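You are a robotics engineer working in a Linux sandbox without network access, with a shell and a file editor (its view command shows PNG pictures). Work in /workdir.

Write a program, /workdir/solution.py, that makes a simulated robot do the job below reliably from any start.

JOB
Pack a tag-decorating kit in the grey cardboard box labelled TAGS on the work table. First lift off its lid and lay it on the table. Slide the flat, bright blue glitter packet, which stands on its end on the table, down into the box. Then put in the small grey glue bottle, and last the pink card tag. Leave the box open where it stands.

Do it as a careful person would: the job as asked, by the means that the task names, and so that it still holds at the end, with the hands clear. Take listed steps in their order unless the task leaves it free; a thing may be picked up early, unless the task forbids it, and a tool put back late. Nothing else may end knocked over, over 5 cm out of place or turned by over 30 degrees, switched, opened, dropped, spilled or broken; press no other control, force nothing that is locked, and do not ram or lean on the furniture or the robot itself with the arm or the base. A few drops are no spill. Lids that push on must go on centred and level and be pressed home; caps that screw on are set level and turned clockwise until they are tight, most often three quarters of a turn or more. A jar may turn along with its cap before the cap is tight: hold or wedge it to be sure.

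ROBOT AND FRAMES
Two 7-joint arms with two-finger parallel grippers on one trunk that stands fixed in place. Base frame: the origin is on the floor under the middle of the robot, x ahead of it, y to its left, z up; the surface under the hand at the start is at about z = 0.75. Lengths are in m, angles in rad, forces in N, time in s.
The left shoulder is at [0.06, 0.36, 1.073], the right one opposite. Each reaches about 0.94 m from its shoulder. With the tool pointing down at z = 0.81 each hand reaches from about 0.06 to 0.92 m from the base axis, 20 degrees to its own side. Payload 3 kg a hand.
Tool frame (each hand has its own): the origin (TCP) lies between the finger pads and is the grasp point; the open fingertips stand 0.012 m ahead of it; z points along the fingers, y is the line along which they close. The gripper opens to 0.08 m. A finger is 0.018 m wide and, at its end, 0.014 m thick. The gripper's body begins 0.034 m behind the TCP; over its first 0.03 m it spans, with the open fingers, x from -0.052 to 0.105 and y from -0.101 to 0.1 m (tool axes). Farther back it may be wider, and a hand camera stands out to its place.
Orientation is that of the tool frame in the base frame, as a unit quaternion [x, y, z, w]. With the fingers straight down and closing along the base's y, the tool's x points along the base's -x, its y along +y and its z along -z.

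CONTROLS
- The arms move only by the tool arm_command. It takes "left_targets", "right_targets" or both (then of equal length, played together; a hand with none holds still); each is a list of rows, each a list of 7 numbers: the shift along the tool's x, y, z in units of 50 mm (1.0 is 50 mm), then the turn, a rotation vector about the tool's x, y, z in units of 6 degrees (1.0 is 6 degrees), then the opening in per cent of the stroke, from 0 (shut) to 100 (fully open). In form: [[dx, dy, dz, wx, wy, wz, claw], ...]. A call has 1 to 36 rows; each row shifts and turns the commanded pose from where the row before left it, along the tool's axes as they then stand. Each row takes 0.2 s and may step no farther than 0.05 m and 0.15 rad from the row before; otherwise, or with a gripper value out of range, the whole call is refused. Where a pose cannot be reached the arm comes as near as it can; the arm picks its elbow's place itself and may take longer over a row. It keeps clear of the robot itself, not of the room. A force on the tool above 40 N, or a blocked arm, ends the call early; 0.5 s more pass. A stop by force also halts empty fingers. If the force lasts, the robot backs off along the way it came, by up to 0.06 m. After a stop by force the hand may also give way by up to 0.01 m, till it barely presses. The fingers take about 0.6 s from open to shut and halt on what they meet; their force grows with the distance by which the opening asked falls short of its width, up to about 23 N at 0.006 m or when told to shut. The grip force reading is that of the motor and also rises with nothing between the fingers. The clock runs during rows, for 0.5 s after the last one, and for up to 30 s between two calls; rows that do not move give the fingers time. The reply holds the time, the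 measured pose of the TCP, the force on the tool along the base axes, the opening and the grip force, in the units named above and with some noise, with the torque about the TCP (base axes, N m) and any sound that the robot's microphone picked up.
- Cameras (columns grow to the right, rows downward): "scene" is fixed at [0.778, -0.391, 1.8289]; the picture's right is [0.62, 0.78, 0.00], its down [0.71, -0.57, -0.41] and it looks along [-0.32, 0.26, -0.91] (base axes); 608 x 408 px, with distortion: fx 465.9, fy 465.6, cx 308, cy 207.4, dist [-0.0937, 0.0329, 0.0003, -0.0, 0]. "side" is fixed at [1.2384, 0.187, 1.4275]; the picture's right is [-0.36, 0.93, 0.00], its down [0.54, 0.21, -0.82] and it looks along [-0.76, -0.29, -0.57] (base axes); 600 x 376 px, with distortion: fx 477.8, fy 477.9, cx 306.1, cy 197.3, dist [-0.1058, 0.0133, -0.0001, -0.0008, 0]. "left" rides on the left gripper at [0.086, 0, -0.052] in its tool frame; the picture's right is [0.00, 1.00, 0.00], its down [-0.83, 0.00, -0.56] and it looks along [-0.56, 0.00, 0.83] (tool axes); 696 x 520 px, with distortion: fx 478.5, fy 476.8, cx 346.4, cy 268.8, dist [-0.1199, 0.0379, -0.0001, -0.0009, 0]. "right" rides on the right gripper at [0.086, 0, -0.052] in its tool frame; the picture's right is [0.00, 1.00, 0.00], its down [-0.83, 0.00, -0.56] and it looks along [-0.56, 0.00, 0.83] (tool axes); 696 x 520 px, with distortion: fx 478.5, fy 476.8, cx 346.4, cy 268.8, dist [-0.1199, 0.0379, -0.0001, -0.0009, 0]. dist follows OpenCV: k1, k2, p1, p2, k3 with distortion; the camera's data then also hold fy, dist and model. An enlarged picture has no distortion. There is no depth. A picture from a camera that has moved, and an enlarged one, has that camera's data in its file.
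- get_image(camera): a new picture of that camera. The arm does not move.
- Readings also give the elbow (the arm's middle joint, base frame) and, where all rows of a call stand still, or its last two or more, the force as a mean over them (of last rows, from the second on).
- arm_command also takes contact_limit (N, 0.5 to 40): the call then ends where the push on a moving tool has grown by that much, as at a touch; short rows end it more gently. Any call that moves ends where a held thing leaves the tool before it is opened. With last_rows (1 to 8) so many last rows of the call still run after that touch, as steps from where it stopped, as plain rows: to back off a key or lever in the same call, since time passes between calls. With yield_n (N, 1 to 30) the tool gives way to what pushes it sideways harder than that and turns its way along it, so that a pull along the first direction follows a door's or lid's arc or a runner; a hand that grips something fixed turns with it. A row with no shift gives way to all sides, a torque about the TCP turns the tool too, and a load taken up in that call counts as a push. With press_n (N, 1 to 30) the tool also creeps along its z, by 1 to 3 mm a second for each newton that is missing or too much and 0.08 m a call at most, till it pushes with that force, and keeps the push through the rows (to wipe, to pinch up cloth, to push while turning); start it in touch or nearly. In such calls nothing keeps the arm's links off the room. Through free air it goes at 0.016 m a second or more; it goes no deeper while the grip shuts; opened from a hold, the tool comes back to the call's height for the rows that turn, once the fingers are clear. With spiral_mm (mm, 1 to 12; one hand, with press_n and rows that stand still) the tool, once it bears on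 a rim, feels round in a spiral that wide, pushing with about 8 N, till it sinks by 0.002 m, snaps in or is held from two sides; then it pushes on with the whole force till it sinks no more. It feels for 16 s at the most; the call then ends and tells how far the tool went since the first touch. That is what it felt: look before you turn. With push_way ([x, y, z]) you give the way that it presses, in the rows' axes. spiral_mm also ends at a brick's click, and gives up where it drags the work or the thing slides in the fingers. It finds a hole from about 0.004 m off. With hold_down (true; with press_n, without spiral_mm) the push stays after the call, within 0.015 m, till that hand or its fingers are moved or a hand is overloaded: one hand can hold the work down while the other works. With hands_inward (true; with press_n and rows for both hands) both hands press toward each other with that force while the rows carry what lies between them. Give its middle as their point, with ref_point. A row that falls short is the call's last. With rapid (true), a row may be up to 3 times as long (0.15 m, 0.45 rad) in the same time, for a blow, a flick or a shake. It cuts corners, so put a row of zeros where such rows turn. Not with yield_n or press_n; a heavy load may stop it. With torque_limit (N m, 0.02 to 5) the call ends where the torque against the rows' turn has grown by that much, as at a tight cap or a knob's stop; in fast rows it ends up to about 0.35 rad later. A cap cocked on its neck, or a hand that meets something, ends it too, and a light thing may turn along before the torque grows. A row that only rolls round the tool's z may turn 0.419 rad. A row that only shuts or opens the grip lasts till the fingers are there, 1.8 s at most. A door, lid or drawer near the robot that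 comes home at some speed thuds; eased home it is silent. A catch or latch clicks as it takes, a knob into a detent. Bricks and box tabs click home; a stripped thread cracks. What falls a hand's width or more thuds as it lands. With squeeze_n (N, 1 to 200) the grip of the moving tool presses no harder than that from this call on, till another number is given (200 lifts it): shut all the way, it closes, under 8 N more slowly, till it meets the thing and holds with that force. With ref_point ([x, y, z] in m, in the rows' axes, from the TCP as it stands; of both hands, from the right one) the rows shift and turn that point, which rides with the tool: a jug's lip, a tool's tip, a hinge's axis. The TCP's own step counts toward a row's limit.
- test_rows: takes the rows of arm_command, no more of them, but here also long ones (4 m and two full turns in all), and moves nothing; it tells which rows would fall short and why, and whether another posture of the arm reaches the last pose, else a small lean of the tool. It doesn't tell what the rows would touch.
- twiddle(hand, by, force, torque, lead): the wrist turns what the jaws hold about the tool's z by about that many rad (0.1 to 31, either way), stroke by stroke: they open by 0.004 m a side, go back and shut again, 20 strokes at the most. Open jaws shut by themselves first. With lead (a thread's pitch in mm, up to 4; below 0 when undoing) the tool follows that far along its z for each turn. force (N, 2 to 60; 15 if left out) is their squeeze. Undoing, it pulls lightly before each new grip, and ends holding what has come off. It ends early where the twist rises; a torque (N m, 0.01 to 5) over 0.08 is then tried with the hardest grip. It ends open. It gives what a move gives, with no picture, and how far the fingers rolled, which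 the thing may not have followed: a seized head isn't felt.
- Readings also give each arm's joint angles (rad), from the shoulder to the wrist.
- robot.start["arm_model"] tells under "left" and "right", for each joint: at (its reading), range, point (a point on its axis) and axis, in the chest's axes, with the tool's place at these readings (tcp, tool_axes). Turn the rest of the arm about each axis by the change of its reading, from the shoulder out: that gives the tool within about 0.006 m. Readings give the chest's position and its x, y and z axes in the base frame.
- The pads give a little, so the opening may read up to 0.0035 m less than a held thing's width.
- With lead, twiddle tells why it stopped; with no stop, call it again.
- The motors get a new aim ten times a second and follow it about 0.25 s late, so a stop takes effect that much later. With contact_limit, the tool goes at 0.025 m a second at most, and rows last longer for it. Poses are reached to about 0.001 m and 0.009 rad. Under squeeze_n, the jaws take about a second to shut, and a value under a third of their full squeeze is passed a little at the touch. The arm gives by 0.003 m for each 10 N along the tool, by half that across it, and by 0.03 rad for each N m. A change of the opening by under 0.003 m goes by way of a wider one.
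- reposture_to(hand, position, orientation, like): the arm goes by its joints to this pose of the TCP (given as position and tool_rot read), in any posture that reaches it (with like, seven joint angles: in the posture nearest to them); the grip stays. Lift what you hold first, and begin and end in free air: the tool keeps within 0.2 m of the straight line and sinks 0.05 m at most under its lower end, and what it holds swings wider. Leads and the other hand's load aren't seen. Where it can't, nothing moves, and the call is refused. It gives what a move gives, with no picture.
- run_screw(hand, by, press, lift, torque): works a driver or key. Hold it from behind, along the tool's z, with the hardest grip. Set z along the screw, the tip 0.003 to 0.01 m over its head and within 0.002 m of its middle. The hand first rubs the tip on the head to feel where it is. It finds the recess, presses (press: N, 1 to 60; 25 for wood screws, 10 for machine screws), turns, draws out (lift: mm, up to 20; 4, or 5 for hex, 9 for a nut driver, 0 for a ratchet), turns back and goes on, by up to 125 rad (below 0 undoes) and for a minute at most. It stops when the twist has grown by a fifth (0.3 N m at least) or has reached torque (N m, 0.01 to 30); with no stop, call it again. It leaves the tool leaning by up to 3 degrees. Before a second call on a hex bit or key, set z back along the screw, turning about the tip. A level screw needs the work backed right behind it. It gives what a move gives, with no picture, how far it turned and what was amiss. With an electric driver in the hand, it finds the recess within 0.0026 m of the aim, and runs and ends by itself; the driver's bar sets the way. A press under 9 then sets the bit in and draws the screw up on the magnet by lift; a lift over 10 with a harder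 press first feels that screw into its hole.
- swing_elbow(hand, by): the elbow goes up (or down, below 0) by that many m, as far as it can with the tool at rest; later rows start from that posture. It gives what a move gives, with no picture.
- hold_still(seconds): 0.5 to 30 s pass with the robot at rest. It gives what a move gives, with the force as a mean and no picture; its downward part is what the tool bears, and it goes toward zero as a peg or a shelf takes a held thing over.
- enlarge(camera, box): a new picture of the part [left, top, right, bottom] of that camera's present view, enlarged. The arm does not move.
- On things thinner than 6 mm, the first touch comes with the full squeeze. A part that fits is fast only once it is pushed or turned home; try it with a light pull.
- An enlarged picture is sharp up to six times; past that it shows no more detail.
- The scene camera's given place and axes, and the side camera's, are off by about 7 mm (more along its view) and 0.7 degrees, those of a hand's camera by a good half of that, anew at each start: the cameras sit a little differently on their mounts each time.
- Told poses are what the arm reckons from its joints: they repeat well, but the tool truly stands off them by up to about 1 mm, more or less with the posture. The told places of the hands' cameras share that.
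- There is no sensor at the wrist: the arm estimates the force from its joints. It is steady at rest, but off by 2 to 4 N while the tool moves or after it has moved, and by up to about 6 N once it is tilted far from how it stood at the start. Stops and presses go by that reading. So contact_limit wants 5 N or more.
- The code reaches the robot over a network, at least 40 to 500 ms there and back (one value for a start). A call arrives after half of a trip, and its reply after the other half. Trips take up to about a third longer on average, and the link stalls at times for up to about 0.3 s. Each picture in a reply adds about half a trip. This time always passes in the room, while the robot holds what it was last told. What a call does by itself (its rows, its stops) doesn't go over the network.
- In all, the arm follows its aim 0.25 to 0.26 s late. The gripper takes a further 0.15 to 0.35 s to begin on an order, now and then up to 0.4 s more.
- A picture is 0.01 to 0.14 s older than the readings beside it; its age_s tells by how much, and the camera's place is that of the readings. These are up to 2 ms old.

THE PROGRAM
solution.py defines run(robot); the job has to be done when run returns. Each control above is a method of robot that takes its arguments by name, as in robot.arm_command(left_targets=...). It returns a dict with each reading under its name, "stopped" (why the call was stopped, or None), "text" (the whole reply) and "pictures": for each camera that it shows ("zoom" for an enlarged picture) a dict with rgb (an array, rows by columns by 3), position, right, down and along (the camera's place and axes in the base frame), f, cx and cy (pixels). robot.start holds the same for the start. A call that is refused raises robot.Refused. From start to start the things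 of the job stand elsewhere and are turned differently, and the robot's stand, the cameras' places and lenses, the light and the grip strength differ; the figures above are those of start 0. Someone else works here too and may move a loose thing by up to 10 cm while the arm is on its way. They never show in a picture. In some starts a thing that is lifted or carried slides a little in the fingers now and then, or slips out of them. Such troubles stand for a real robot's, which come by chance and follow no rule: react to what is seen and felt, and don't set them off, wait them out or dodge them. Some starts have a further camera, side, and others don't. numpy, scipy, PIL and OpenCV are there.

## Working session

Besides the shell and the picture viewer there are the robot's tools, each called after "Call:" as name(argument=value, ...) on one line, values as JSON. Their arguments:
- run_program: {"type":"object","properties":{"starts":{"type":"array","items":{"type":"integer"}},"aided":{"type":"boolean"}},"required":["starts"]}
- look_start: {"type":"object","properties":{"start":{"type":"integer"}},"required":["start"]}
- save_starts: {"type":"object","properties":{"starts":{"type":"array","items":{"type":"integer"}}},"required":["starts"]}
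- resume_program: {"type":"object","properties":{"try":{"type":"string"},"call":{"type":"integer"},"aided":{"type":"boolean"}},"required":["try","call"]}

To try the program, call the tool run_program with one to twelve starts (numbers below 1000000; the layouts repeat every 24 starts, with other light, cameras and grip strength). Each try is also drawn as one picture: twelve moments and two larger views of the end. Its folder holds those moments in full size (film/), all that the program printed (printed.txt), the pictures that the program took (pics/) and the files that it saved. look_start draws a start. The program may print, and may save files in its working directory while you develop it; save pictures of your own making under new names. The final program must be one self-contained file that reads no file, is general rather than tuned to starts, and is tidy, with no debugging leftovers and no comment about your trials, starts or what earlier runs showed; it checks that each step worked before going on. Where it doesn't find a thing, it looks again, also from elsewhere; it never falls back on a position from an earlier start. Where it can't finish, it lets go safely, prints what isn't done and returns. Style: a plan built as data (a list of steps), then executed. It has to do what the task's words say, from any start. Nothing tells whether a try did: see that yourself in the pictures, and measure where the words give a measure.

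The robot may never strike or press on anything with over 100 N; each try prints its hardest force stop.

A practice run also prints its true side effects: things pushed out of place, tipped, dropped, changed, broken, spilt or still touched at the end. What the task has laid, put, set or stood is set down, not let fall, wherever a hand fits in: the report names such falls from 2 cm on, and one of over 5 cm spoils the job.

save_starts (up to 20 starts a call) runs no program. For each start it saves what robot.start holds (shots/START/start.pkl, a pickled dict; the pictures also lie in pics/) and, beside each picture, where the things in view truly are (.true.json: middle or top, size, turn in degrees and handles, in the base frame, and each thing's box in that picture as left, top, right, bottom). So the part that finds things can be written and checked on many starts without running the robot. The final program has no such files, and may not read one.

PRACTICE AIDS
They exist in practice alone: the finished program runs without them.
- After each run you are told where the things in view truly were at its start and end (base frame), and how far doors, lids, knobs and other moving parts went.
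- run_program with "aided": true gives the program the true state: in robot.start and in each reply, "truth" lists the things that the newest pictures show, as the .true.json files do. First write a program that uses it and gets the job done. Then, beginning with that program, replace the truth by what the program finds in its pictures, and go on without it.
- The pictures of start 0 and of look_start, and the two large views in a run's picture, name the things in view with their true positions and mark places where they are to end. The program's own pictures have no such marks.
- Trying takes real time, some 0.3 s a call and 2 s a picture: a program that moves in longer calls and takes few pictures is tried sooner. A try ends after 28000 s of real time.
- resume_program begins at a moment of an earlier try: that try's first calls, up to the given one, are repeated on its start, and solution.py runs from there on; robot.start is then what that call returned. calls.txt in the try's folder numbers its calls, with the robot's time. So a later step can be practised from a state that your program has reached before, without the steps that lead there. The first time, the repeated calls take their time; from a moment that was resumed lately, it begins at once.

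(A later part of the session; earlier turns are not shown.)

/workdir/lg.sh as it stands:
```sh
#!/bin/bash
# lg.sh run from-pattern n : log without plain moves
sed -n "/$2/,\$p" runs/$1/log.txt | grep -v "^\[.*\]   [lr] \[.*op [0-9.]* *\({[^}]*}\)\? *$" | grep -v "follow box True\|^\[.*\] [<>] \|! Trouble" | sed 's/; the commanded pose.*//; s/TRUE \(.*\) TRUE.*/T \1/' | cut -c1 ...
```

Call:
run_program(starts=[126,132,121,123,125,128,129,131], aided=true)

```text
start 126: the program ran to its end; ended at 266 s after 125 calls; force stops 0; side effects: blue pack on the floor; picture: runs/027_start126/film.png
truly, at the start (base frame, m): grey tag box lid middle [0.501, -0.105, 0.882], turned -105.0 degrees; work table top [0.83, -0.1, 0.75], turned -90.0 degrees; blue glitter pack middle [0.467, -0.246, 0.806], turned 46.0 degrees; small glue bottle middle [0.519, 0.216, 0.792], turned 29.0 degrees; pink card tag middle [0.563, 0.022, 0.75], turned 105.0 degrees; grey tag box middle [0.501, -0.105, 0.82], turned -105.0 degrees
truly, at the end (base frame, m): grey tag box lid middle [0.63, 0.221, 0.761], turned -105.0 degrees; work table top [0.83, -0.1, 0.75], turned -90.0 degrees; blue glitter pack middle [-0.406, -0.222, 0.02], turned -36.0 degrees; grey box top [0.501, -0.105, 0.754], turned -105.0 degrees; small glue bottle middle [0.519, 0.216, 0.792], turned 29.0 degrees; pink card tag middle [0.563, 0.022, 0.75], turned 105.0 degrees; blue glued book block middle [0.555, 0.567, 0.786], turned 1.0 degrees; rust glued book block middle [0.55, 0.56, 0.762], turned 0.0 degrees; punch lever middle [0.786, -0.7, 0.844], turned to -0.0 degrees (shut 0.0, open 13.0)
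truly, parts that move: punch lever turns from 0 (shut) to 13 (open) degrees: -0 at the start, -0 to -0 on the way, -0 at the end; journal front cover turns from 90 (shut) to 0 (open) degrees: 88.7 at the start, 88.7 to 88.7 on the way, 88.7 at the end; cream journal page turns from 89 (shut) to 5 (open) degrees: 88.9 at the start, 88.9 to 88.9 on the way, 88.9 at the end; peach journal page turns from 90 (shut) to 9 (open) degrees: 89.4 at the start, 89.4 to 89.4 on the way, 89.4 at the end; journal back cover turns from 90 (shut) to 180 (open) degrees: 89.7 at the start, 89.7 to 89.7 on the way, 89.7 at the end; press handle turns from 0 (shut) to 1785 (open) degrees: 0 at the start, 0 to 0 on the way, 0 at the end; press platen slides from 0 (shut) to 60 (open) mm: 0 at the start, 0 to 0 on the way, 0 at the end; lilac journal page turns from 89 (shut) to 7 (open) degrees: 89.2 at the start, 89.2 to 89.2 on the way, 89.2 at the end
2 done; Trouble: forced drop | Trouble: the fingers met something on their way to the glitter packet | Trouble: the fingers met something on their way to the glitter packet | Trouble: the fingers met something on their way to the glitter packet | Not done: slide the glitter packet into the box; put the glue bottle into the box; put the card tag into the b calls 125 sim 266.1 real 353 MB 274

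start 132: the program ran to its end; ended at 209 s after 90 calls; force stops 0; side effects: none; picture: runs/027_start132/film.png
truly, at the start (base frame, m): grey tag box lid middle [0.578, -0.222, 0.882], turned 33.0 degrees; work table top [0.83, -0.1, 0.75], turned -90.0 degrees; blue glitter pack middle [0.553, -0.368, 0.806], turned -94.0 degrees; small glue bottle middle [0.457, 0.115, 0.792], turned -100.0 degrees; pink card tag middle [0.514, -0.084, 0.75], turned 171.0 degrees; grey tag box middle [0.578, -0.222, 0.82], turned 33.0 degrees
truly, at the end (base frame, m): grey tag box lid middle [0.609, 0.24, 0.761], turned -1.0 degrees; work table top [0.83, -0.1, 0.75], turned -90.0 degrees; blue glitter pack middle [0.609, -0.283, 0.786], turned 129.0 degrees; grey box top [0.578, -0.221, 0.754], turned 34.0 degrees; small glue bottle middle [0.457, 0.115, 0.792], turned -100.0 degrees; pink card tag middle [0.514, -0.084, 0.75], turned 171.0 degrees; blue glued book block middle [0.553, 0.56, 0.786], turned 3.0 degrees; rust glued book block middle [0.55, 0.56, 0.762], turned 0.0 degrees; punch lever middle [0.786, -0.7, 0.844], turned to -0.0 degrees (shut 0.0, open 13.0)
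truly, parts that move: punch lever turns from 0 (shut) to 13 (open) degrees: -0 at the start, -0 to -0 on the way, -0 at the end
2 done; Trouble: stopped in row 6 (right hand): the held thing left the tool; the commanded pose is now the measured o | Trouble: the glitter packet cannot be grasped where it is | Trouble: the glitter packet cannot be pushed free | Trouble: the glitter packet cannot be grasped where it is | Trouble: the glitter packet cannot be pushed free | Trouble: the glitter packet cannot be grasped where it is | Trouble: the glitter packet cannot be pushed free | Not done: slide the glitter packet into the box; put the glue bottle into the box; put the card tag into the b calls 90 sim 209.3 real 286 MB 274

start 121: the program ran to its end; ended at 262 s after 121 calls; force stops 0; side effects: blue pack on the floor; picture: runs/027_start121/film.png
truly, at the start (base frame, m): grey tag box lid middle [0.579, -0.214, 0.882], turned 94.0 degrees; work table top [0.83, -0.05, 0.75], turned -90.0 degrees; blue glitter pack middle [0.471, -0.244, 0.806], turned -162.0 degrees; small glue bottle middle [0.61, 0.142, 0.792], turned -10.0 degrees; pink card tag middle [0.626, 0.309, 0.75], turned -32.0 degrees; grey tag box middle [0.579, -0.214, 0.82], turned 94.0 degrees
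truly, at the end (base frame, m): grey tag box lid middle [0.529, 0.08, 0.761], turned 135.0 degrees; work table top [0.83, -0.05, 0.75], turned -90.0 degrees; blue glitter pack middle [0.174, -0.317, 0.02], turned 116.0 degrees; small glue bottle middle [0.61, 0.142, 0.792], turned -10.0 degrees; pink card tag middle [0.626, 0.309, 0.75], turned -32.0 degrees; blue glued book block middle [0.555, 0.617, 0.786], turned 3.0 degrees; rust glued book block middle [0.55, 0.61, 0.762], turned 0.0 degrees; teal painted board middle [0.55, -0.71, 0.751], turned -86.0 degrees; punch lever middle [0.786, -0.65, 0.844], turned to -0.0 degrees (shut 0.0, open 13.0); rubber stamp middle [0.705, 0.545, 0.789], turned -90.0 degrees
truly, parts that move: punch lever turns from 0 (shut) to 13 (open) degrees: -0 at the start, -0 to -0 on the way, -0 at the end; rust orange flap turns from 0 (shut) to 180 (open) degrees: 0 at the start, 0 to 0 on the way, 0 at the end; dark page turns from 164 (shut) to 23 (open) degrees: 163.5 at the start, 163.5 to 163.5 on the way, 163.5 at the end; narrow green page turns from 159 (shut) to 18 (open) degrees: 159 at the start, 159 to 159 on the way, 159 at the end; red orange flap turns from 0 (shut) to 180 (open) degrees: 0 at the start, 0 to 0 on the way, 0 at the end; journal front cover turns from 90 (shut) to 0 (open) degrees: 88.7 at the start, 88.7 to 88.7 on the way, 88.7 at the end; lilac journal page turns from 89 (shut) to 7 (open) degrees: 89.2 at the start, 89.2 to 89.2 on the way, 89.2 at the end; peach journal page turns from 90 (shut) to 9 (open) degrees: 89.4 at the start, 89.4 to 89.4 on the way, 89.4 at the end
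2 done; Trouble: forced drop | Trouble: the fingers met something on their way to the glitter packet | Trouble: the fingers met something on their way to the glitter packet | Trouble: the fingers met something on their way to the glitter packet | Not done: slide the glitter packet into the box; put the glue bottle into the box; put the card tag into the b calls 121 sim 262.3 real 339 MB 274

start 123: the program ran to its end; ended at 555 s after 235 calls; force stops 0; side effects: none; picture: runs/027_start123/film.png
truly, at the start (base frame, m): grey tag box lid middle [0.509, -0.17, 0.882], turned -39.0 degrees; work table top [0.83, -0.05, 0.75], turned -90.0 degrees; blue glitter pack middle [0.604, -0.345, 0.806], turned -166.0 degrees; small glue bottle middle [0.472, -0.026, 0.792], turned 91.0 degrees; pink card tag middle [0.47, 0.144, 0.75], turned -84.0 degrees; grey tag box middle [0.509, -0.17, 0.82], turned -39.0 degrees
truly, at the end (base frame, m): grey tag box lid middle [0.632, 0.279, 0.761], turned -105.0 degrees; work table top [0.83, -0.05, 0.75], turned -90.0 degrees; blue glitter pack middle [0.497, -0.157, 0.81], turned -129.0 degrees; grey box top [0.511, -0.17, 0.754], turned -39.0 degrees; small glue bottle middle [0.549, -0.175, 0.796], turned -164.0 degrees; pink card tag middle [0.543, -0.189, 0.803], turned -39.0 degrees; blue glued book block middle [0.553, 0.61, 0.786], turned 3.0 degrees; rust glued book block middle [0.55, 0.61, 0.762], turned 0.0 degrees; teal painted board middle [0.55, -0.71, 0.751], turned -86.0 degrees; punch lever middle [0.786, -0.65, 0.844], turned to -0.0 degrees (shut 0.0, open 13.0); rubber stamp middle [0.705, 0.545, 0.789], turned -90.0 degrees
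truly, parts that move: punch lever turns from 0 (shut) to 13 (open) degrees: -0 at the start, -0 to -0 on the way, -0 at the end; journal front cover turns from 90 (shut) to 0 (open) degrees: 88.7 at the start, 88.7 to 88.7 on the way, 88.7 at the end; cream journal page turns from 89 (shut) to 5 (open) degrees: 88.9 at the start, 88.9 to 88.9 on the way, 88.9 at the end; pink and orange flap turns from 0 (shut) to 180 (open) degrees: 0 at the start, 0 to 0 on the way, 0 at the end; rust orange flap turns from 0 (shut) to 180 (open) degrees: 0 at the start, 0 to 0 on the way, 0 at the end; green fold-out flap turns from 0 (shut) to 180 (open) degrees: 0 at the start, 0 to 0 on the way, 0 at the end; dark page turns from 164 (shut) to 23 (open) degrees: 163.5 at the start, 163.5 to 163.5 on the way, 163.5 at the end; left table drawer slides from 0 (shut) to 320 (open) mm: 0 at the start, 0 to 0 on the way, 0 at the end
5 done; Trouble: forced drop | Trouble: forced drop calls 235 sim 555.2 real 708 MB 274

start 125: the program ran to its end; ended at 517 s after 246 calls; force stops 0; side effects: none; picture: runs/027_start125/film.png
truly, at the start (base frame, m): grey tag box lid middle [0.493, -0.083, 0.882], turned -160.0 degrees; work table top [0.83, -0.05, 0.75], turned -90.0 degrees; blue glitter pack middle [0.633, -0.278, 0.806], turned -122.0 degrees; small glue bottle middle [0.654, 0.082, 0.792], turned 65.0 degrees; pink card tag middle [0.463, 0.251, 0.75], turned 9.0 degrees; grey tag box middle [0.493, -0.083, 0.82], turned -160.0 degrees; wooden paste brush middle [0.75, 0.16, 0.758], turned -88.0 degrees; bone folder middle [0.76, 0.351, 0.756], turned -82.0 degrees; paste dish middle [0.83, 0.24, 0.762], turned -90.0 degrees
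truly, at the end (base frame, m): grey tag box lid middle [0.609, 0.3, 0.761], turned 135.0 degrees; work table top [0.83, -0.05, 0.75], turned -90.0 degrees; blue glitter pack middle [0.512, -0.075, 0.81], turned -70.0 degrees; small glue bottle middle [0.469, -0.113, 0.796], turned -117.0 degrees; pink card tag middle [0.46, -0.1, 0.803], turned 21.0 degrees; blue glued book block middle [0.553, 0.61, 0.786], turned 3.0 degrees; rust glued book block middle [0.55, 0.61, 0.762], turned 0.0 degrees; teal painted board middle [0.55, -0.71, 0.751], turned -86.0 degrees; punch lever middle [0.786, -0.65, 0.844], turned to -0.0 degrees (shut 0.0, open 13.0); rubber stamp middle [0.705, 0.545, 0.789], turned -90.0 degrees
truly, parts that move: punch lever turns from 0 (shut) to 13 (open) degrees: -0 at the start, -0 to -0 on the way, -0 at the end; wide green page turns from 156 (shut) to 15 (open) degrees: 15 at the start, 15 to 15 on the way, 15 at the end; magenta doily page turns from 155 (shut) to 13 (open) degrees: 13.3 at the start, 13.3 to 13.3 on the way, 13.3 at the end; journal front cover turns from 90 (shut) to 0 (open) degrees: 88.7 at the start, 88.7 to 88.7 on the way, 88.7 at the end; rust orange flap turns from 0 (shut) to 180 (open) degrees: 0 at the start, 0 to 0 on the way, 0 at the end; narrow green page turns from 159 (shut) to 18 (open) degrees: 159 at the start, 159 to 159 on the way, 159 at the end; left table drawer slides from 0 (shut) to 320 (open) mm: 0 at the start, 0 to 0 on the way, 0 at the end
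5 done; Trouble: forced drop | Trouble: forced drop calls 246 sim 517.1 real 686 MB 274

start 128: the program ran to its end; ended at 628 s after 286 calls; force stops 0; side effects: none; picture: runs/027_start128/film.png
truly, at the start (base frame, m): grey tag box lid middle [0.671, 0.011, 0.882], turned 106.0 degrees; work table top [0.88, -0.05, 0.75], turned -90.0 degrees; blue glitter pack middle [0.506, -0.596, 0.806], turned 102.0 degrees; small glue bottle middle [0.515, 0.046, 0.792], turned -5.0 degrees; pink card tag middle [0.6, 0.227, 0.75], turned 130.0 degrees; grey tag box middle [0.671, 0.011, 0.82], turned 106.0 degrees
truly, at the end (base frame, m): grey tag box lid middle [0.577, -0.302, 0.761], turned 105.0 degrees; work table top [0.88, -0.05, 0.75], turned -90.0 degrees; blue glitter pack middle [0.677, -0.01, 0.81], turned 16.0 degrees; small glue bottle middle [0.644, 0.038, 0.796], turned 33.0 degrees; pink card tag middle [0.658, 0.044, 0.803], turned 106.0 degrees; blue glued book block middle [0.603, 0.61, 0.786], turned 3.0 degrees; rust glued book block middle [0.6, 0.61, 0.762], turned 0.0 degrees; teal painted board middle [0.6, -0.71, 0.751], turned -86.0 degrees
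truly, parts that move: pink and orange flap turns from 0 (shut) to 180 (open) degrees: 0 at the start, 0 to 0 on the way, 0 at the end; punch lever turns from 0 (shut) to 13 (open) degrees: -0 at the start, -0 to -0 on the way, -0 at the end; rust orange flap turns from 0 (shut) to 180 (open) degrees: 0 at the start, 0 to 0 on the way, 0 at the end; red orange flap turns from 0 (shut) to 180 (open) degrees: 0 at the start, 0 to 0 on the way, 0 at the end; punch pin slides from 0 (shut) to 9 (open) mm: 0 at the start, 0 to 0 on the way, 0 at the end; green fold-out flap turns from 0 (shut) to 180 (open) degrees: 0 at the start, 0 to 0 on the way, 0 at the end; heat tool switch slides from 0 (shut) to 9 (open) mm: 0 at the start, 0 to 0 on the way, 0 at the end; left table drawer slides from 0 (shut) to 320 (open) mm: 0 at the start, 0 to 0 on the way, 0 at the end
5 done; Trouble: forced drop | Trouble: forced drop | Trouble: stopped in row 2 (right hand): the held thing left the tool; the commanded pose is now the measured o | Trouble: stopped in row 1 (right hand): the held thing left the tool; the commanded pose is now the measured o calls 286 sim 627.8 real 825 MB 274

start 129: the program ran to its end; ended at 366 s after 165 calls; force stops 0; side effects: none; picture: runs/027_start129/film.png
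truly, at the start (base frame, m): grey tag box lid middle [0.477, -0.242, 0.882], turned 155.0 degrees; work table top [0.78, -0.05, 0.75], turned -90.0 degrees; blue glitter pack middle [0.471, -0.415, 0.806], turned -13.0 degrees; small glue bottle middle [0.375, 0.258, 0.792], turned 25.0 degrees; pink card tag middle [0.413, 0.076, 0.75], turned 115.0 degrees; grey tag box middle [0.477, -0.242, 0.82], turned 155.0 degrees; wooden paste brush middle [0.7, 0.16, 0.758], turned -88.0 degrees; grey cover board middle [0.795, 0.1, 0.754], turned -87.0 degrees; paste dish middle [0.78, 0.24, 0.762], turned -90.0 degrees; bone folder middle [0.71, 0.351, 0.756], turned -82.0 degrees; red flat brush middle [0.714, -0.06, 0.758], turned -86.0 degrees; wide green page middle [1.009, 0.138, 0.907], turned to 15.0 degrees (shut 156.0, open 15.0); magenta doily page middle [1.012, 0.143, 0.907], turned to 13.3 degrees (shut 155.0, open 13.0); title page middle [1.015, 0.147, 0.907], turned to 11.5 degrees (shut 154.0, open 12.0); front cover middle [1.018, 0.151, 0.907], turned to 9.5 degrees (shut 90.0, open 10.0); cream cover board middle [0.802, -0.063, 0.754], turned -87.0 degrees
truly, at the end (base frame, m): grey tag box lid middle [0.538, 0.222, 0.761], turned 150.0 degrees; work table top [0.78, -0.05, 0.75], turned -90.0 degrees; blue glitter pack middle [0.489, -0.615, 0.771], turned -15.0 degrees; grey box top [0.478, -0.242, 0.754], turned 156.0 degrees; small glue bottle middle [0.375, 0.258, 0.792], turned 25.0 degrees; pink card tag middle [0.413, 0.076, 0.75], turned 115.0 degrees; blue glued book block middle [0.503, 0.61, 0.786], turned 3.0 degrees; punch lever middle [0.736, -0.65, 0.844], turned to -0.0 degrees (shut 0.0, open 13.0); rust glued book block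 middle [0.5, 0.61, 0.762], turned 0.0 degrees; rubber stamp middle [0.655, 0.545, 0.789], turned -90.0 degrees; teal painted board middle [0.494, -0.72, 0.751], turned -84.0 degrees; index card middle [0.635, 0.65, 0.75], turned -90.0 degrees
truly, parts that move: wide green page turns from 156 (shut) to 15 (open) degrees: 15 at the start, 15 to 15 on the way, 15 at the end; magenta doily page turns from 155 (shut) to 13 (open) degrees: 13.3 at the start, 13.3 to 13.3 on the way, 13.3 at the end; title page turns from 154 (shut) to 12 (open) degrees: 11.5 at the start, 11.5 to 11.5 on the way, 11.5 at the end; front cover turns from 90 (shut) to 10 (open) degrees: 9.5 at the start, 9.5 to 9.5 on the way, 9.5 at the end; punch lever turns from 0 (shut) to 13 (open) degrees: -0 at the start, -0 to -0 on the way, -0 at the end; punch pin slides from 0 (shut) to 9 (open) mm: 0 at the start, 0 to 0 on the way, 0 at the end
2 done; Trouble: stopped in row 6 (right hand): the held thing left the tool; the commanded pose is now the measured o | Trouble: forced drop | Trouble: stopped in row 12 (right hand): the held thing left the tool; the commanded pose is now the measured  | Trouble: stopped in row 13 (right hand): the held thing left the tool; the commanded pose is now the measured  | Not done: slide the glitter packet into the box; put the glue bottle into the box; put the card tag into the b calls 165 sim 366.1 real 481 MB 274

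start 131: the program ran to its end; ended at 565 s after 241 calls; force stops 1, the hardest at 40 N; side effects: none; picture: runs/027_start131/film.png
truly, at the start (base frame, m): grey tag box lid middle [0.501, -0.313, 0.882], turned 42.0 degrees; work table top [0.83, -0.1, 0.75], turned -90.0 degrees; blue glitter pack middle [0.639, -0.291, 0.806], turned 7.0 degrees; small glue bottle middle [0.516, 0.227, 0.792], turned -74.0 degrees; pink card tag middle [0.609, 0.109, 0.75], turned 33.0 degrees; grey tag box middle [0.501, -0.313, 0.82], turned 42.0 degrees
truly, at the end (base frame, m): grey tag box lid middle [0.53, -0.057, 0.761], turned 60.0 degrees; work table top [0.83, -0.1, 0.75], turned -90.0 degrees; blue glitter pack middle [0.517, -0.3, 0.81], turned -49.0 degrees; small glue bottle middle [0.463, -0.321, 0.796], turned -64.0 degrees; pink card tag middle [0.471, -0.333, 0.803], turned 41.0 degrees; blue glued book block middle [0.553, 0.56, 0.786], turned 3.0 degrees; rust glued book block middle [0.55, 0.56, 0.762], turned 0.0 degrees; punch lever middle [0.786, -0.7, 0.844], turned to -0.0 degrees (shut 0.0, open 13.0)
truly, parts that move: punch lever turns from 0 (shut) to 13 (open) degrees: -0 at the start, -0 to -0 on the way, -0 at the end; wide green page turns from 156 (shut) to 15 (open) degrees: 15 at the start, 15 to 15 on the way, 15 at the end; rust orange flap turns from 0 (shut) to 180 (open) degrees: 0 at the start, 0 to 0 on the way, 0 at the end; red orange flap turns from 0 (shut) to 180 (open) degrees: 0 at the start, 0 to 0 on the way, 0 at the end; dark page turns from 164 (shut) to 23 (open) degrees: 163.5 at the start, 163.5 to 163.5 on the way, 163.5 at the end; narrow green page turns from 159 (shut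) to 18 (open) degrees: 159 at the start, 159 to 159 on the way, 159 at the end; ochre page turns from 168 (shut) to 29 (open) degrees: 168.2 at the start, 168.2 to 168.2 on the way, 168.2 at the end; back cover turns from 90 (shut) to 170 (open) degrees: 169.8 at the start, 169.8 to 169.8 on the way, 169.8 at the end
5 done; Trouble: forced drop | Trouble: forced drop calls 241 sim 565.1 real 719 MB 274
```

```bash
cd /workdir; ./lg.sh 027_start126 'DROP glit' 16; echo; ./lg.sh 027_start121 'DROP glit' 8; echo; ./lg.sh 027_start132 'left the tool' 8; echo; grep -n -B8 -A3 "passed its limit" runs/027_start131/log.txt | cut -c1-250; echo; ./lg.sh 027_start129 'left the tool' 40
```

```text
[ 143.6 c67] FORCED DROP glitter packet -0.5
[ 143.6 c67] TROUBLE forced drop
[ 143.6 c68]    SOUND 1, 0.0], [0.0001, 1.0, -0.0001], [0.0, 0.0001, 1.0]] heard: thud
[ 173.5 c85] follow glitter packet False m0.30 s1.00 [811.1 663.4 785.5] x-71.7 up0 moved 0.0 TRUE [-406. -222.   20.] -36.0 tilt 90
[ 177.3 c87] follow glitter packet False m0.25 s1.00 [811.1 663.4 785.5] x-71.7 up0 moved 0.0 TRUE [-406. -222.   20.] -36.0 tilt 90
[ 181.6 c89] follow glitter packet True m0.70 s1.00 [596.2 562.4 770. ] x3.0 up0 moved 4.2 TRUE [-406. -222.   20.] -36.0 tilt 90
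[ 183.7 c91] follow glitter packet True m0.69 s1.00 [595.8 562.5 770. ] x3.0 up0 moved 0.4 TRUE [-406. -222.   20.] -36.0 tilt 90
[ 196.1 c95] follow glitter packet True m0.63 s0.81 [595.9 563.5 770. ] x3.2 up0 moved 1.0 TRUE [-406. -222.   20.] -36.0 tilt 90
[ 199.5 c97]   l [599.8 498.5 801.9] [-87.3  45.    0.7] err [  2.  -27.   27.9] 0.3 F [ 0.6 -2.6  2.6] op 0.0799 {'contact_limit': 8} stopped in row 1 (left hand): touch
[ 199.5 c97] TROUBLE the fingers met something on their way to the glitter packet
[ 207.7 c100] follow glitter packet True m0.69 s1.00 [595.9 564.2 770. ] x3.0 up0 moved 0.7 TRUE [-406. -222.   20.] -36.0 tilt 90
[ 209.8 c102] follow glitter packet True m0.69 s1.00 [595.8 564.3 770. ] x3.0 up0 moved 0.2 TRUE [-406. -222.   20.] -36.0 tilt 90
[ 222.2 c106] follow glitter packet True m0.63 s0.81 [596. 565. 770.] x3.1 up0 moved 0.7 TRUE [-406. -222.   20.] -36.0 tilt 90
[ 227.9 c110]   l [600.  500.  801.1] [-86.2  45.   -0.3] err [  1.7 -27.3  27.7] 0.3 F [ 1.4 -1.   0.7] op 0.0799 {'contact_limit': 8} stopped in row 1 (left hand): touc
[ 227.9 c110] TROUBLE the fingers met something on their way to the glitter packet
[ 236.2 c113] follow glitter packet True m0.69 s1.00 [597.3 567.4 770. ] x1.8 up0 moved 2.7 TRUE [-406. -222.   20.] -36.0 tilt 90

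[ 153.1 c70] FORCED DROP glitter packet 0.3
[ 153.1 c70] TROUBLE forced drop
[ 153.1 c71]    SOUND 1, 0.0], [0.0001, 1.0, -0.0001], [0.0, 0.0001, 1.0]] heard: thud
[ 169.3 c79] follow glitter packet True m0.69 s1.00 [515.7 607.7 770. ] x3.0 up0 moved 6.9 TRUE [ 174. -317.   20.] 116.0 tilt 90
[ 171.4 c81] follow glitter packet True m0.68 s1.00 [516.3 607.9 770. ] x3.0 up0 moved 0.5 TRUE [ 174. -317.   20.] 116.0 tilt 90
[ 184.3 c85] follow glitter packet True m0.63 s0.81 [510.3 608.6 770. ] x2.8 up0 moved 6.0 TRUE [ 174. -317.   20.] 116.0 tilt 90
[ 187.1 c88] follow glitter packet True m0.62 s0.81 [510.8 608.7 770. ] x2.8 up0 moved 0.5 TRUE [ 174. -317.   20.] 116.0 tilt 90
[ 189.6 c89]   l [513.4 543.3 801.6] [-87.   45.1  -0.3] err [  1.3 -27.3  27.6] 0.3 F [-0.4 -3.9 -0.5] op 0.08 {'contact_limit': 8} stopped in row 1 (left hand): touch [

[ 152.1 c65]   r [ 551.7 -368.2 1030.8] [85.4 -0.   0.2] err [ 0.  -0.4  0.8] 0.2 F [ 0.  -2.1  0.6] op 0.0  stopped in row 6 (right hand): the held thing left the tool [
[ 152.1 c65] TROUBLE stopped in row 6 (right hand): the held thing left the tool
[ 169.1 c74] follow glitter packet True m0.74 s1.00 [ 607.4 -282.2  785.5] x-101.7 up-0 moved 0.6 TRUE [ 609. -283.  786.] 129.0 tilt 90
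[ 171.6 c76] follow glitter packet True m0.71 s1.00 [ 607.4 -282.2  785.5] x-108.0 up-0 moved 0.0 TRUE [ 609. -283.  786.] 129.0 tilt 90
[ 171.6 c76] TROUBLE the glitter packet cannot be grasped where it is
[ 176.4 c77] TROUBLE the glitter packet cannot be pushed free
[ 181.0 c79] follow glitter packet True m0.69 s1.00 [ 607.4 -282.3  785.5] x-112.7 up-0 moved 0.2 TRUE [ 609. -283.  786.] 129.0 tilt 90
[ 183.4 c81] follow glitter packet True m0.69 s1.00 [ 607.3 -282.3  785.5] x-115.1 up-0 moved 0.1 TRUE [ 609. -283.  786.] 129.0 tilt 90

200-[ 384.7 c172] < fetch right cpu 0.5
201-[ 384.7 c172] > stow
202-[ 389.8 c173]   r [ 463.2 -320.7  991.4] [130.6  -0.2   0.2] err [-0.1 -0.2 -0.6] 0.3 F [ 0.9  2.1 -0.9] op 0.0141   
203-[ 389.8 c174] load glue bottle True m0.67 s0.59 in hand [-0.   0.  44.4] lean [0. 0.] world [ 463.2 -320.5  947. ] TRUE [ 463. -320.  948.] -64.0 tilt 0
204-[ 389.8 c174] follow box True m0.81 s0.89 [ 500.7 -312.9  820. ] x40.8 up1 moved 0.8 TRUE [ 501. -313.  820.] 41.0 tilt 0
205-[ 392.0 c175]   r [ 464.7 -320.5  992. ] [131.1   0.3   0.1] err [ 0.6  0.3 -0.3] 0.3 F [ 1.6  1.7 -1.2] op 0.0141   
206-[ 393.1 c176]   r [ 464.1 -320.9  991.8] [130.8  -0.2  -0.4] err [ 0.6  0.2 -0.4] 0.2 F [ 0.1  1.6 -0.9] op 0.0141   
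207-[ 394.3 c177]   r [ 463.7 -320.9  992.3] [130.8  -0.    0.1] err [0.1 0.1 0.1] 0.1 F [ 1.2  1.4 -1.2] op 0.0141   
208:[ 400.8 c178]   r [ 463.5 -321.3  856.3] [130.8  -0.    0.1] err [-0.1 -0.3  3.4] 0.1 F [-0.6  2.7 -0.7] op 0.0141 {'contact_limit': 6} stopped in row 8 (right hand): the force on the tool passed its limit at 40 N (the readings are from [-0.26, -
209-[ 401.9 c179]   r [ 463.5 -321.1  857.1] [130.8  -0.    0.1] err [ 0.   0.2 -0.2] 0.0 F [-0.1  0.  -1.1] op 0.0141   
210-[ 403.3 c180]   r [ 463.5 -321.1  857.1] [130.8  -0.    0.1] err [ 0.   0.1 -0.1] 0.0 F [ 0.1  0.8 -0.1] op 0.0211   
211-[ 405.9 c181]   r [ 463.8 -321.1  927. ] [130.8  -0.    0.1] err [ 0.4  0.2 -0.2] 0.0 F [-0.3  1.2 -0.9] op 0.0211   

[ 161.7 c69]    SOUND  [[1.0, 0.0, 0.0], [0.0, 1.0, 0.0], [0.0, 0.0, 1.0]] heard: thud stopped in row 6 (right hand): the held thing left the tool
[ 164.4 c69]   r [ 500.7 -414.8 1029.8] [-12.9   0.4  -0.1] err [ 0.9 -0.4 -0.2] 0.4 F [-0.4 -0.3 -1.1] op 0.0  stopped in row 6 (right hand): the held thing left the too
[ 164.4 c69] TROUBLE stopped in row 6 (right hand): the held thing left the tool
[ 182.0 c78] follow glitter packet True m1.00 s1.00 [ 493.3 -415.   805.5] x166.2 up1 moved 0.7 TRUE [ 494. -415.  806.] -14.0 tilt 0
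[ 183.9 c80] follow glitter packet True m1.00 s1.00 [ 493.2 -415.   805.5] x166.2 up1 moved 0.1 TRUE [ 494. -415.  806.] -14.0 tilt 0
[ 189.8 c84] follow glitter packet True m1.00 s1.00 [ 492.7 -414.5  805.5] x166.2 up1 moved 0.6 TRUE [ 494. -415.  806.] -14.0 tilt 0
[ 200.9 c90]    SOUND  0.0, 0.0001], [0.0, 1.0, 0.0], [-0.0001, 0.0, 1.0]] heard: thud, thud
[ 202.8 c90] FORCED DROP glitter packet 0.0
[ 202.8 c90] TROUBLE forced drop
[ 220.8 c99] follow glitter packet True m1.00 s1.00 [ 634.6 -488.6  770. ] x65.4 up0 moved 3.1 TRUE [ 635. -489.  770.] 65.0 tilt 90
[ 222.7 c101] follow glitter packet True m1.00 s1.00 [ 634.7 -488.6  770. ] x65.4 up0 moved 0.1 TRUE [ 635. -489.  770.] 65.0 tilt 90
[ 236.8 c105] follow glitter packet True m0.96 s0.86 [ 634.7 -488.8  770. ] x65.5 up0 moved 0.2 TRUE [ 635. -489.  770.] 65.0 tilt 90
[ 264.4 c117] load glitter packet True m0.87 s0.59 in hand [25.5 -0.  31.1] lean [45. -0.] world [ 560.  -476.8  844. ] TRUE [ 560. -477.  846.] -60.0 tilt 180
[ 268.6 c119]   r [ 556.6 -479.6  843.8] [ 30.  -45.1  -0.2] err [-0.  -0.2  2.2] 0.2 F [ 1.2 -0.8 -1.8] op 0.0708 {'contact_limit': 5} stopped in row 2 (right hand): tou
[ 277.7 c123] follow glitter packet True m1.00 s1.00 [ 559.1 -477.7  805.5] x-59.8 up-1 moved 1.0 TRUE [ 560. -478.  806.] -60.0 tilt 180
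[ 284.6 c127] follow glitter packet True m1.00 s1.00 [ 558.9 -477.1  805.5] x-59.7 up-1 moved 0.7 TRUE [ 560. -478.  806.] -60.0 tilt 180
[ 293.7 c132]    SOUND .0002], [0.0, 1.0, -0.0003], [-0.0002, 0.0003, 1.0]] heard: thud stopped in row 12 (right hand): the held thing left the tool
[ 296.9 c132]   r [ 518.8 -380.9 1030.6] [-9.6 -0.1  0.1] err [  62.1 -147.3   20.6] 76.1 F [-2.3 -3.   1. ] op 0.0  stopped in row 12 (right hand): the held thing left t
[ 296.9 c132] TROUBLE stopped in row 12 (right hand): the held thing left the tool
[ 314.4 c141] follow glitter packet True m1.00 s1.00 [ 471.3 -534.3  770. ] x5.8 up0 moved 2.5 TRUE [ 472. -535.  770.] 6.0 tilt 90
[ 316.3 c143] follow glitter packet True m1.00 s1.00 [ 471.3 -534.4  770. ] x5.8 up0 moved 0.1 TRUE [ 472. -535.  770.] 6.0 tilt 90
[ 328.2 c147] follow glitter packet True m1.00 s0.71 [ 471.  -534.9  770. ] x5.8 up0 moved 0.6 TRUE [ 472. -535.  770.] 6.0 tilt 90
[ 340.3 c155]    SOUND 1, 0.0], [0.0001, 1.0, 0.0001], [0.0, -0.0001, 1.0]] heard: thud stopped in row 13 (right hand): the held thing left the tool
[ 344.2 c155]   r [ 505.9 -490.6 1030.4] [72.5 -6.5  0.2] err [-10.7 -10.9 110.4] 71.1 F [ 0.2 -1.9  0.1] op 0.0  stopped in row 13 (right hand): the held thing left the 
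[ 344.2 c155] TROUBLE stopped in row 13 (right hand): the held thing left the tool
[ 362.4 c164] follow glitter packet True m1.00 s1.00 [ 488.  -614.9  770. ] x164.9 up-0 moved 1.7 TRUE [ 489. -615.  771.] -15.0 tilt 89
```

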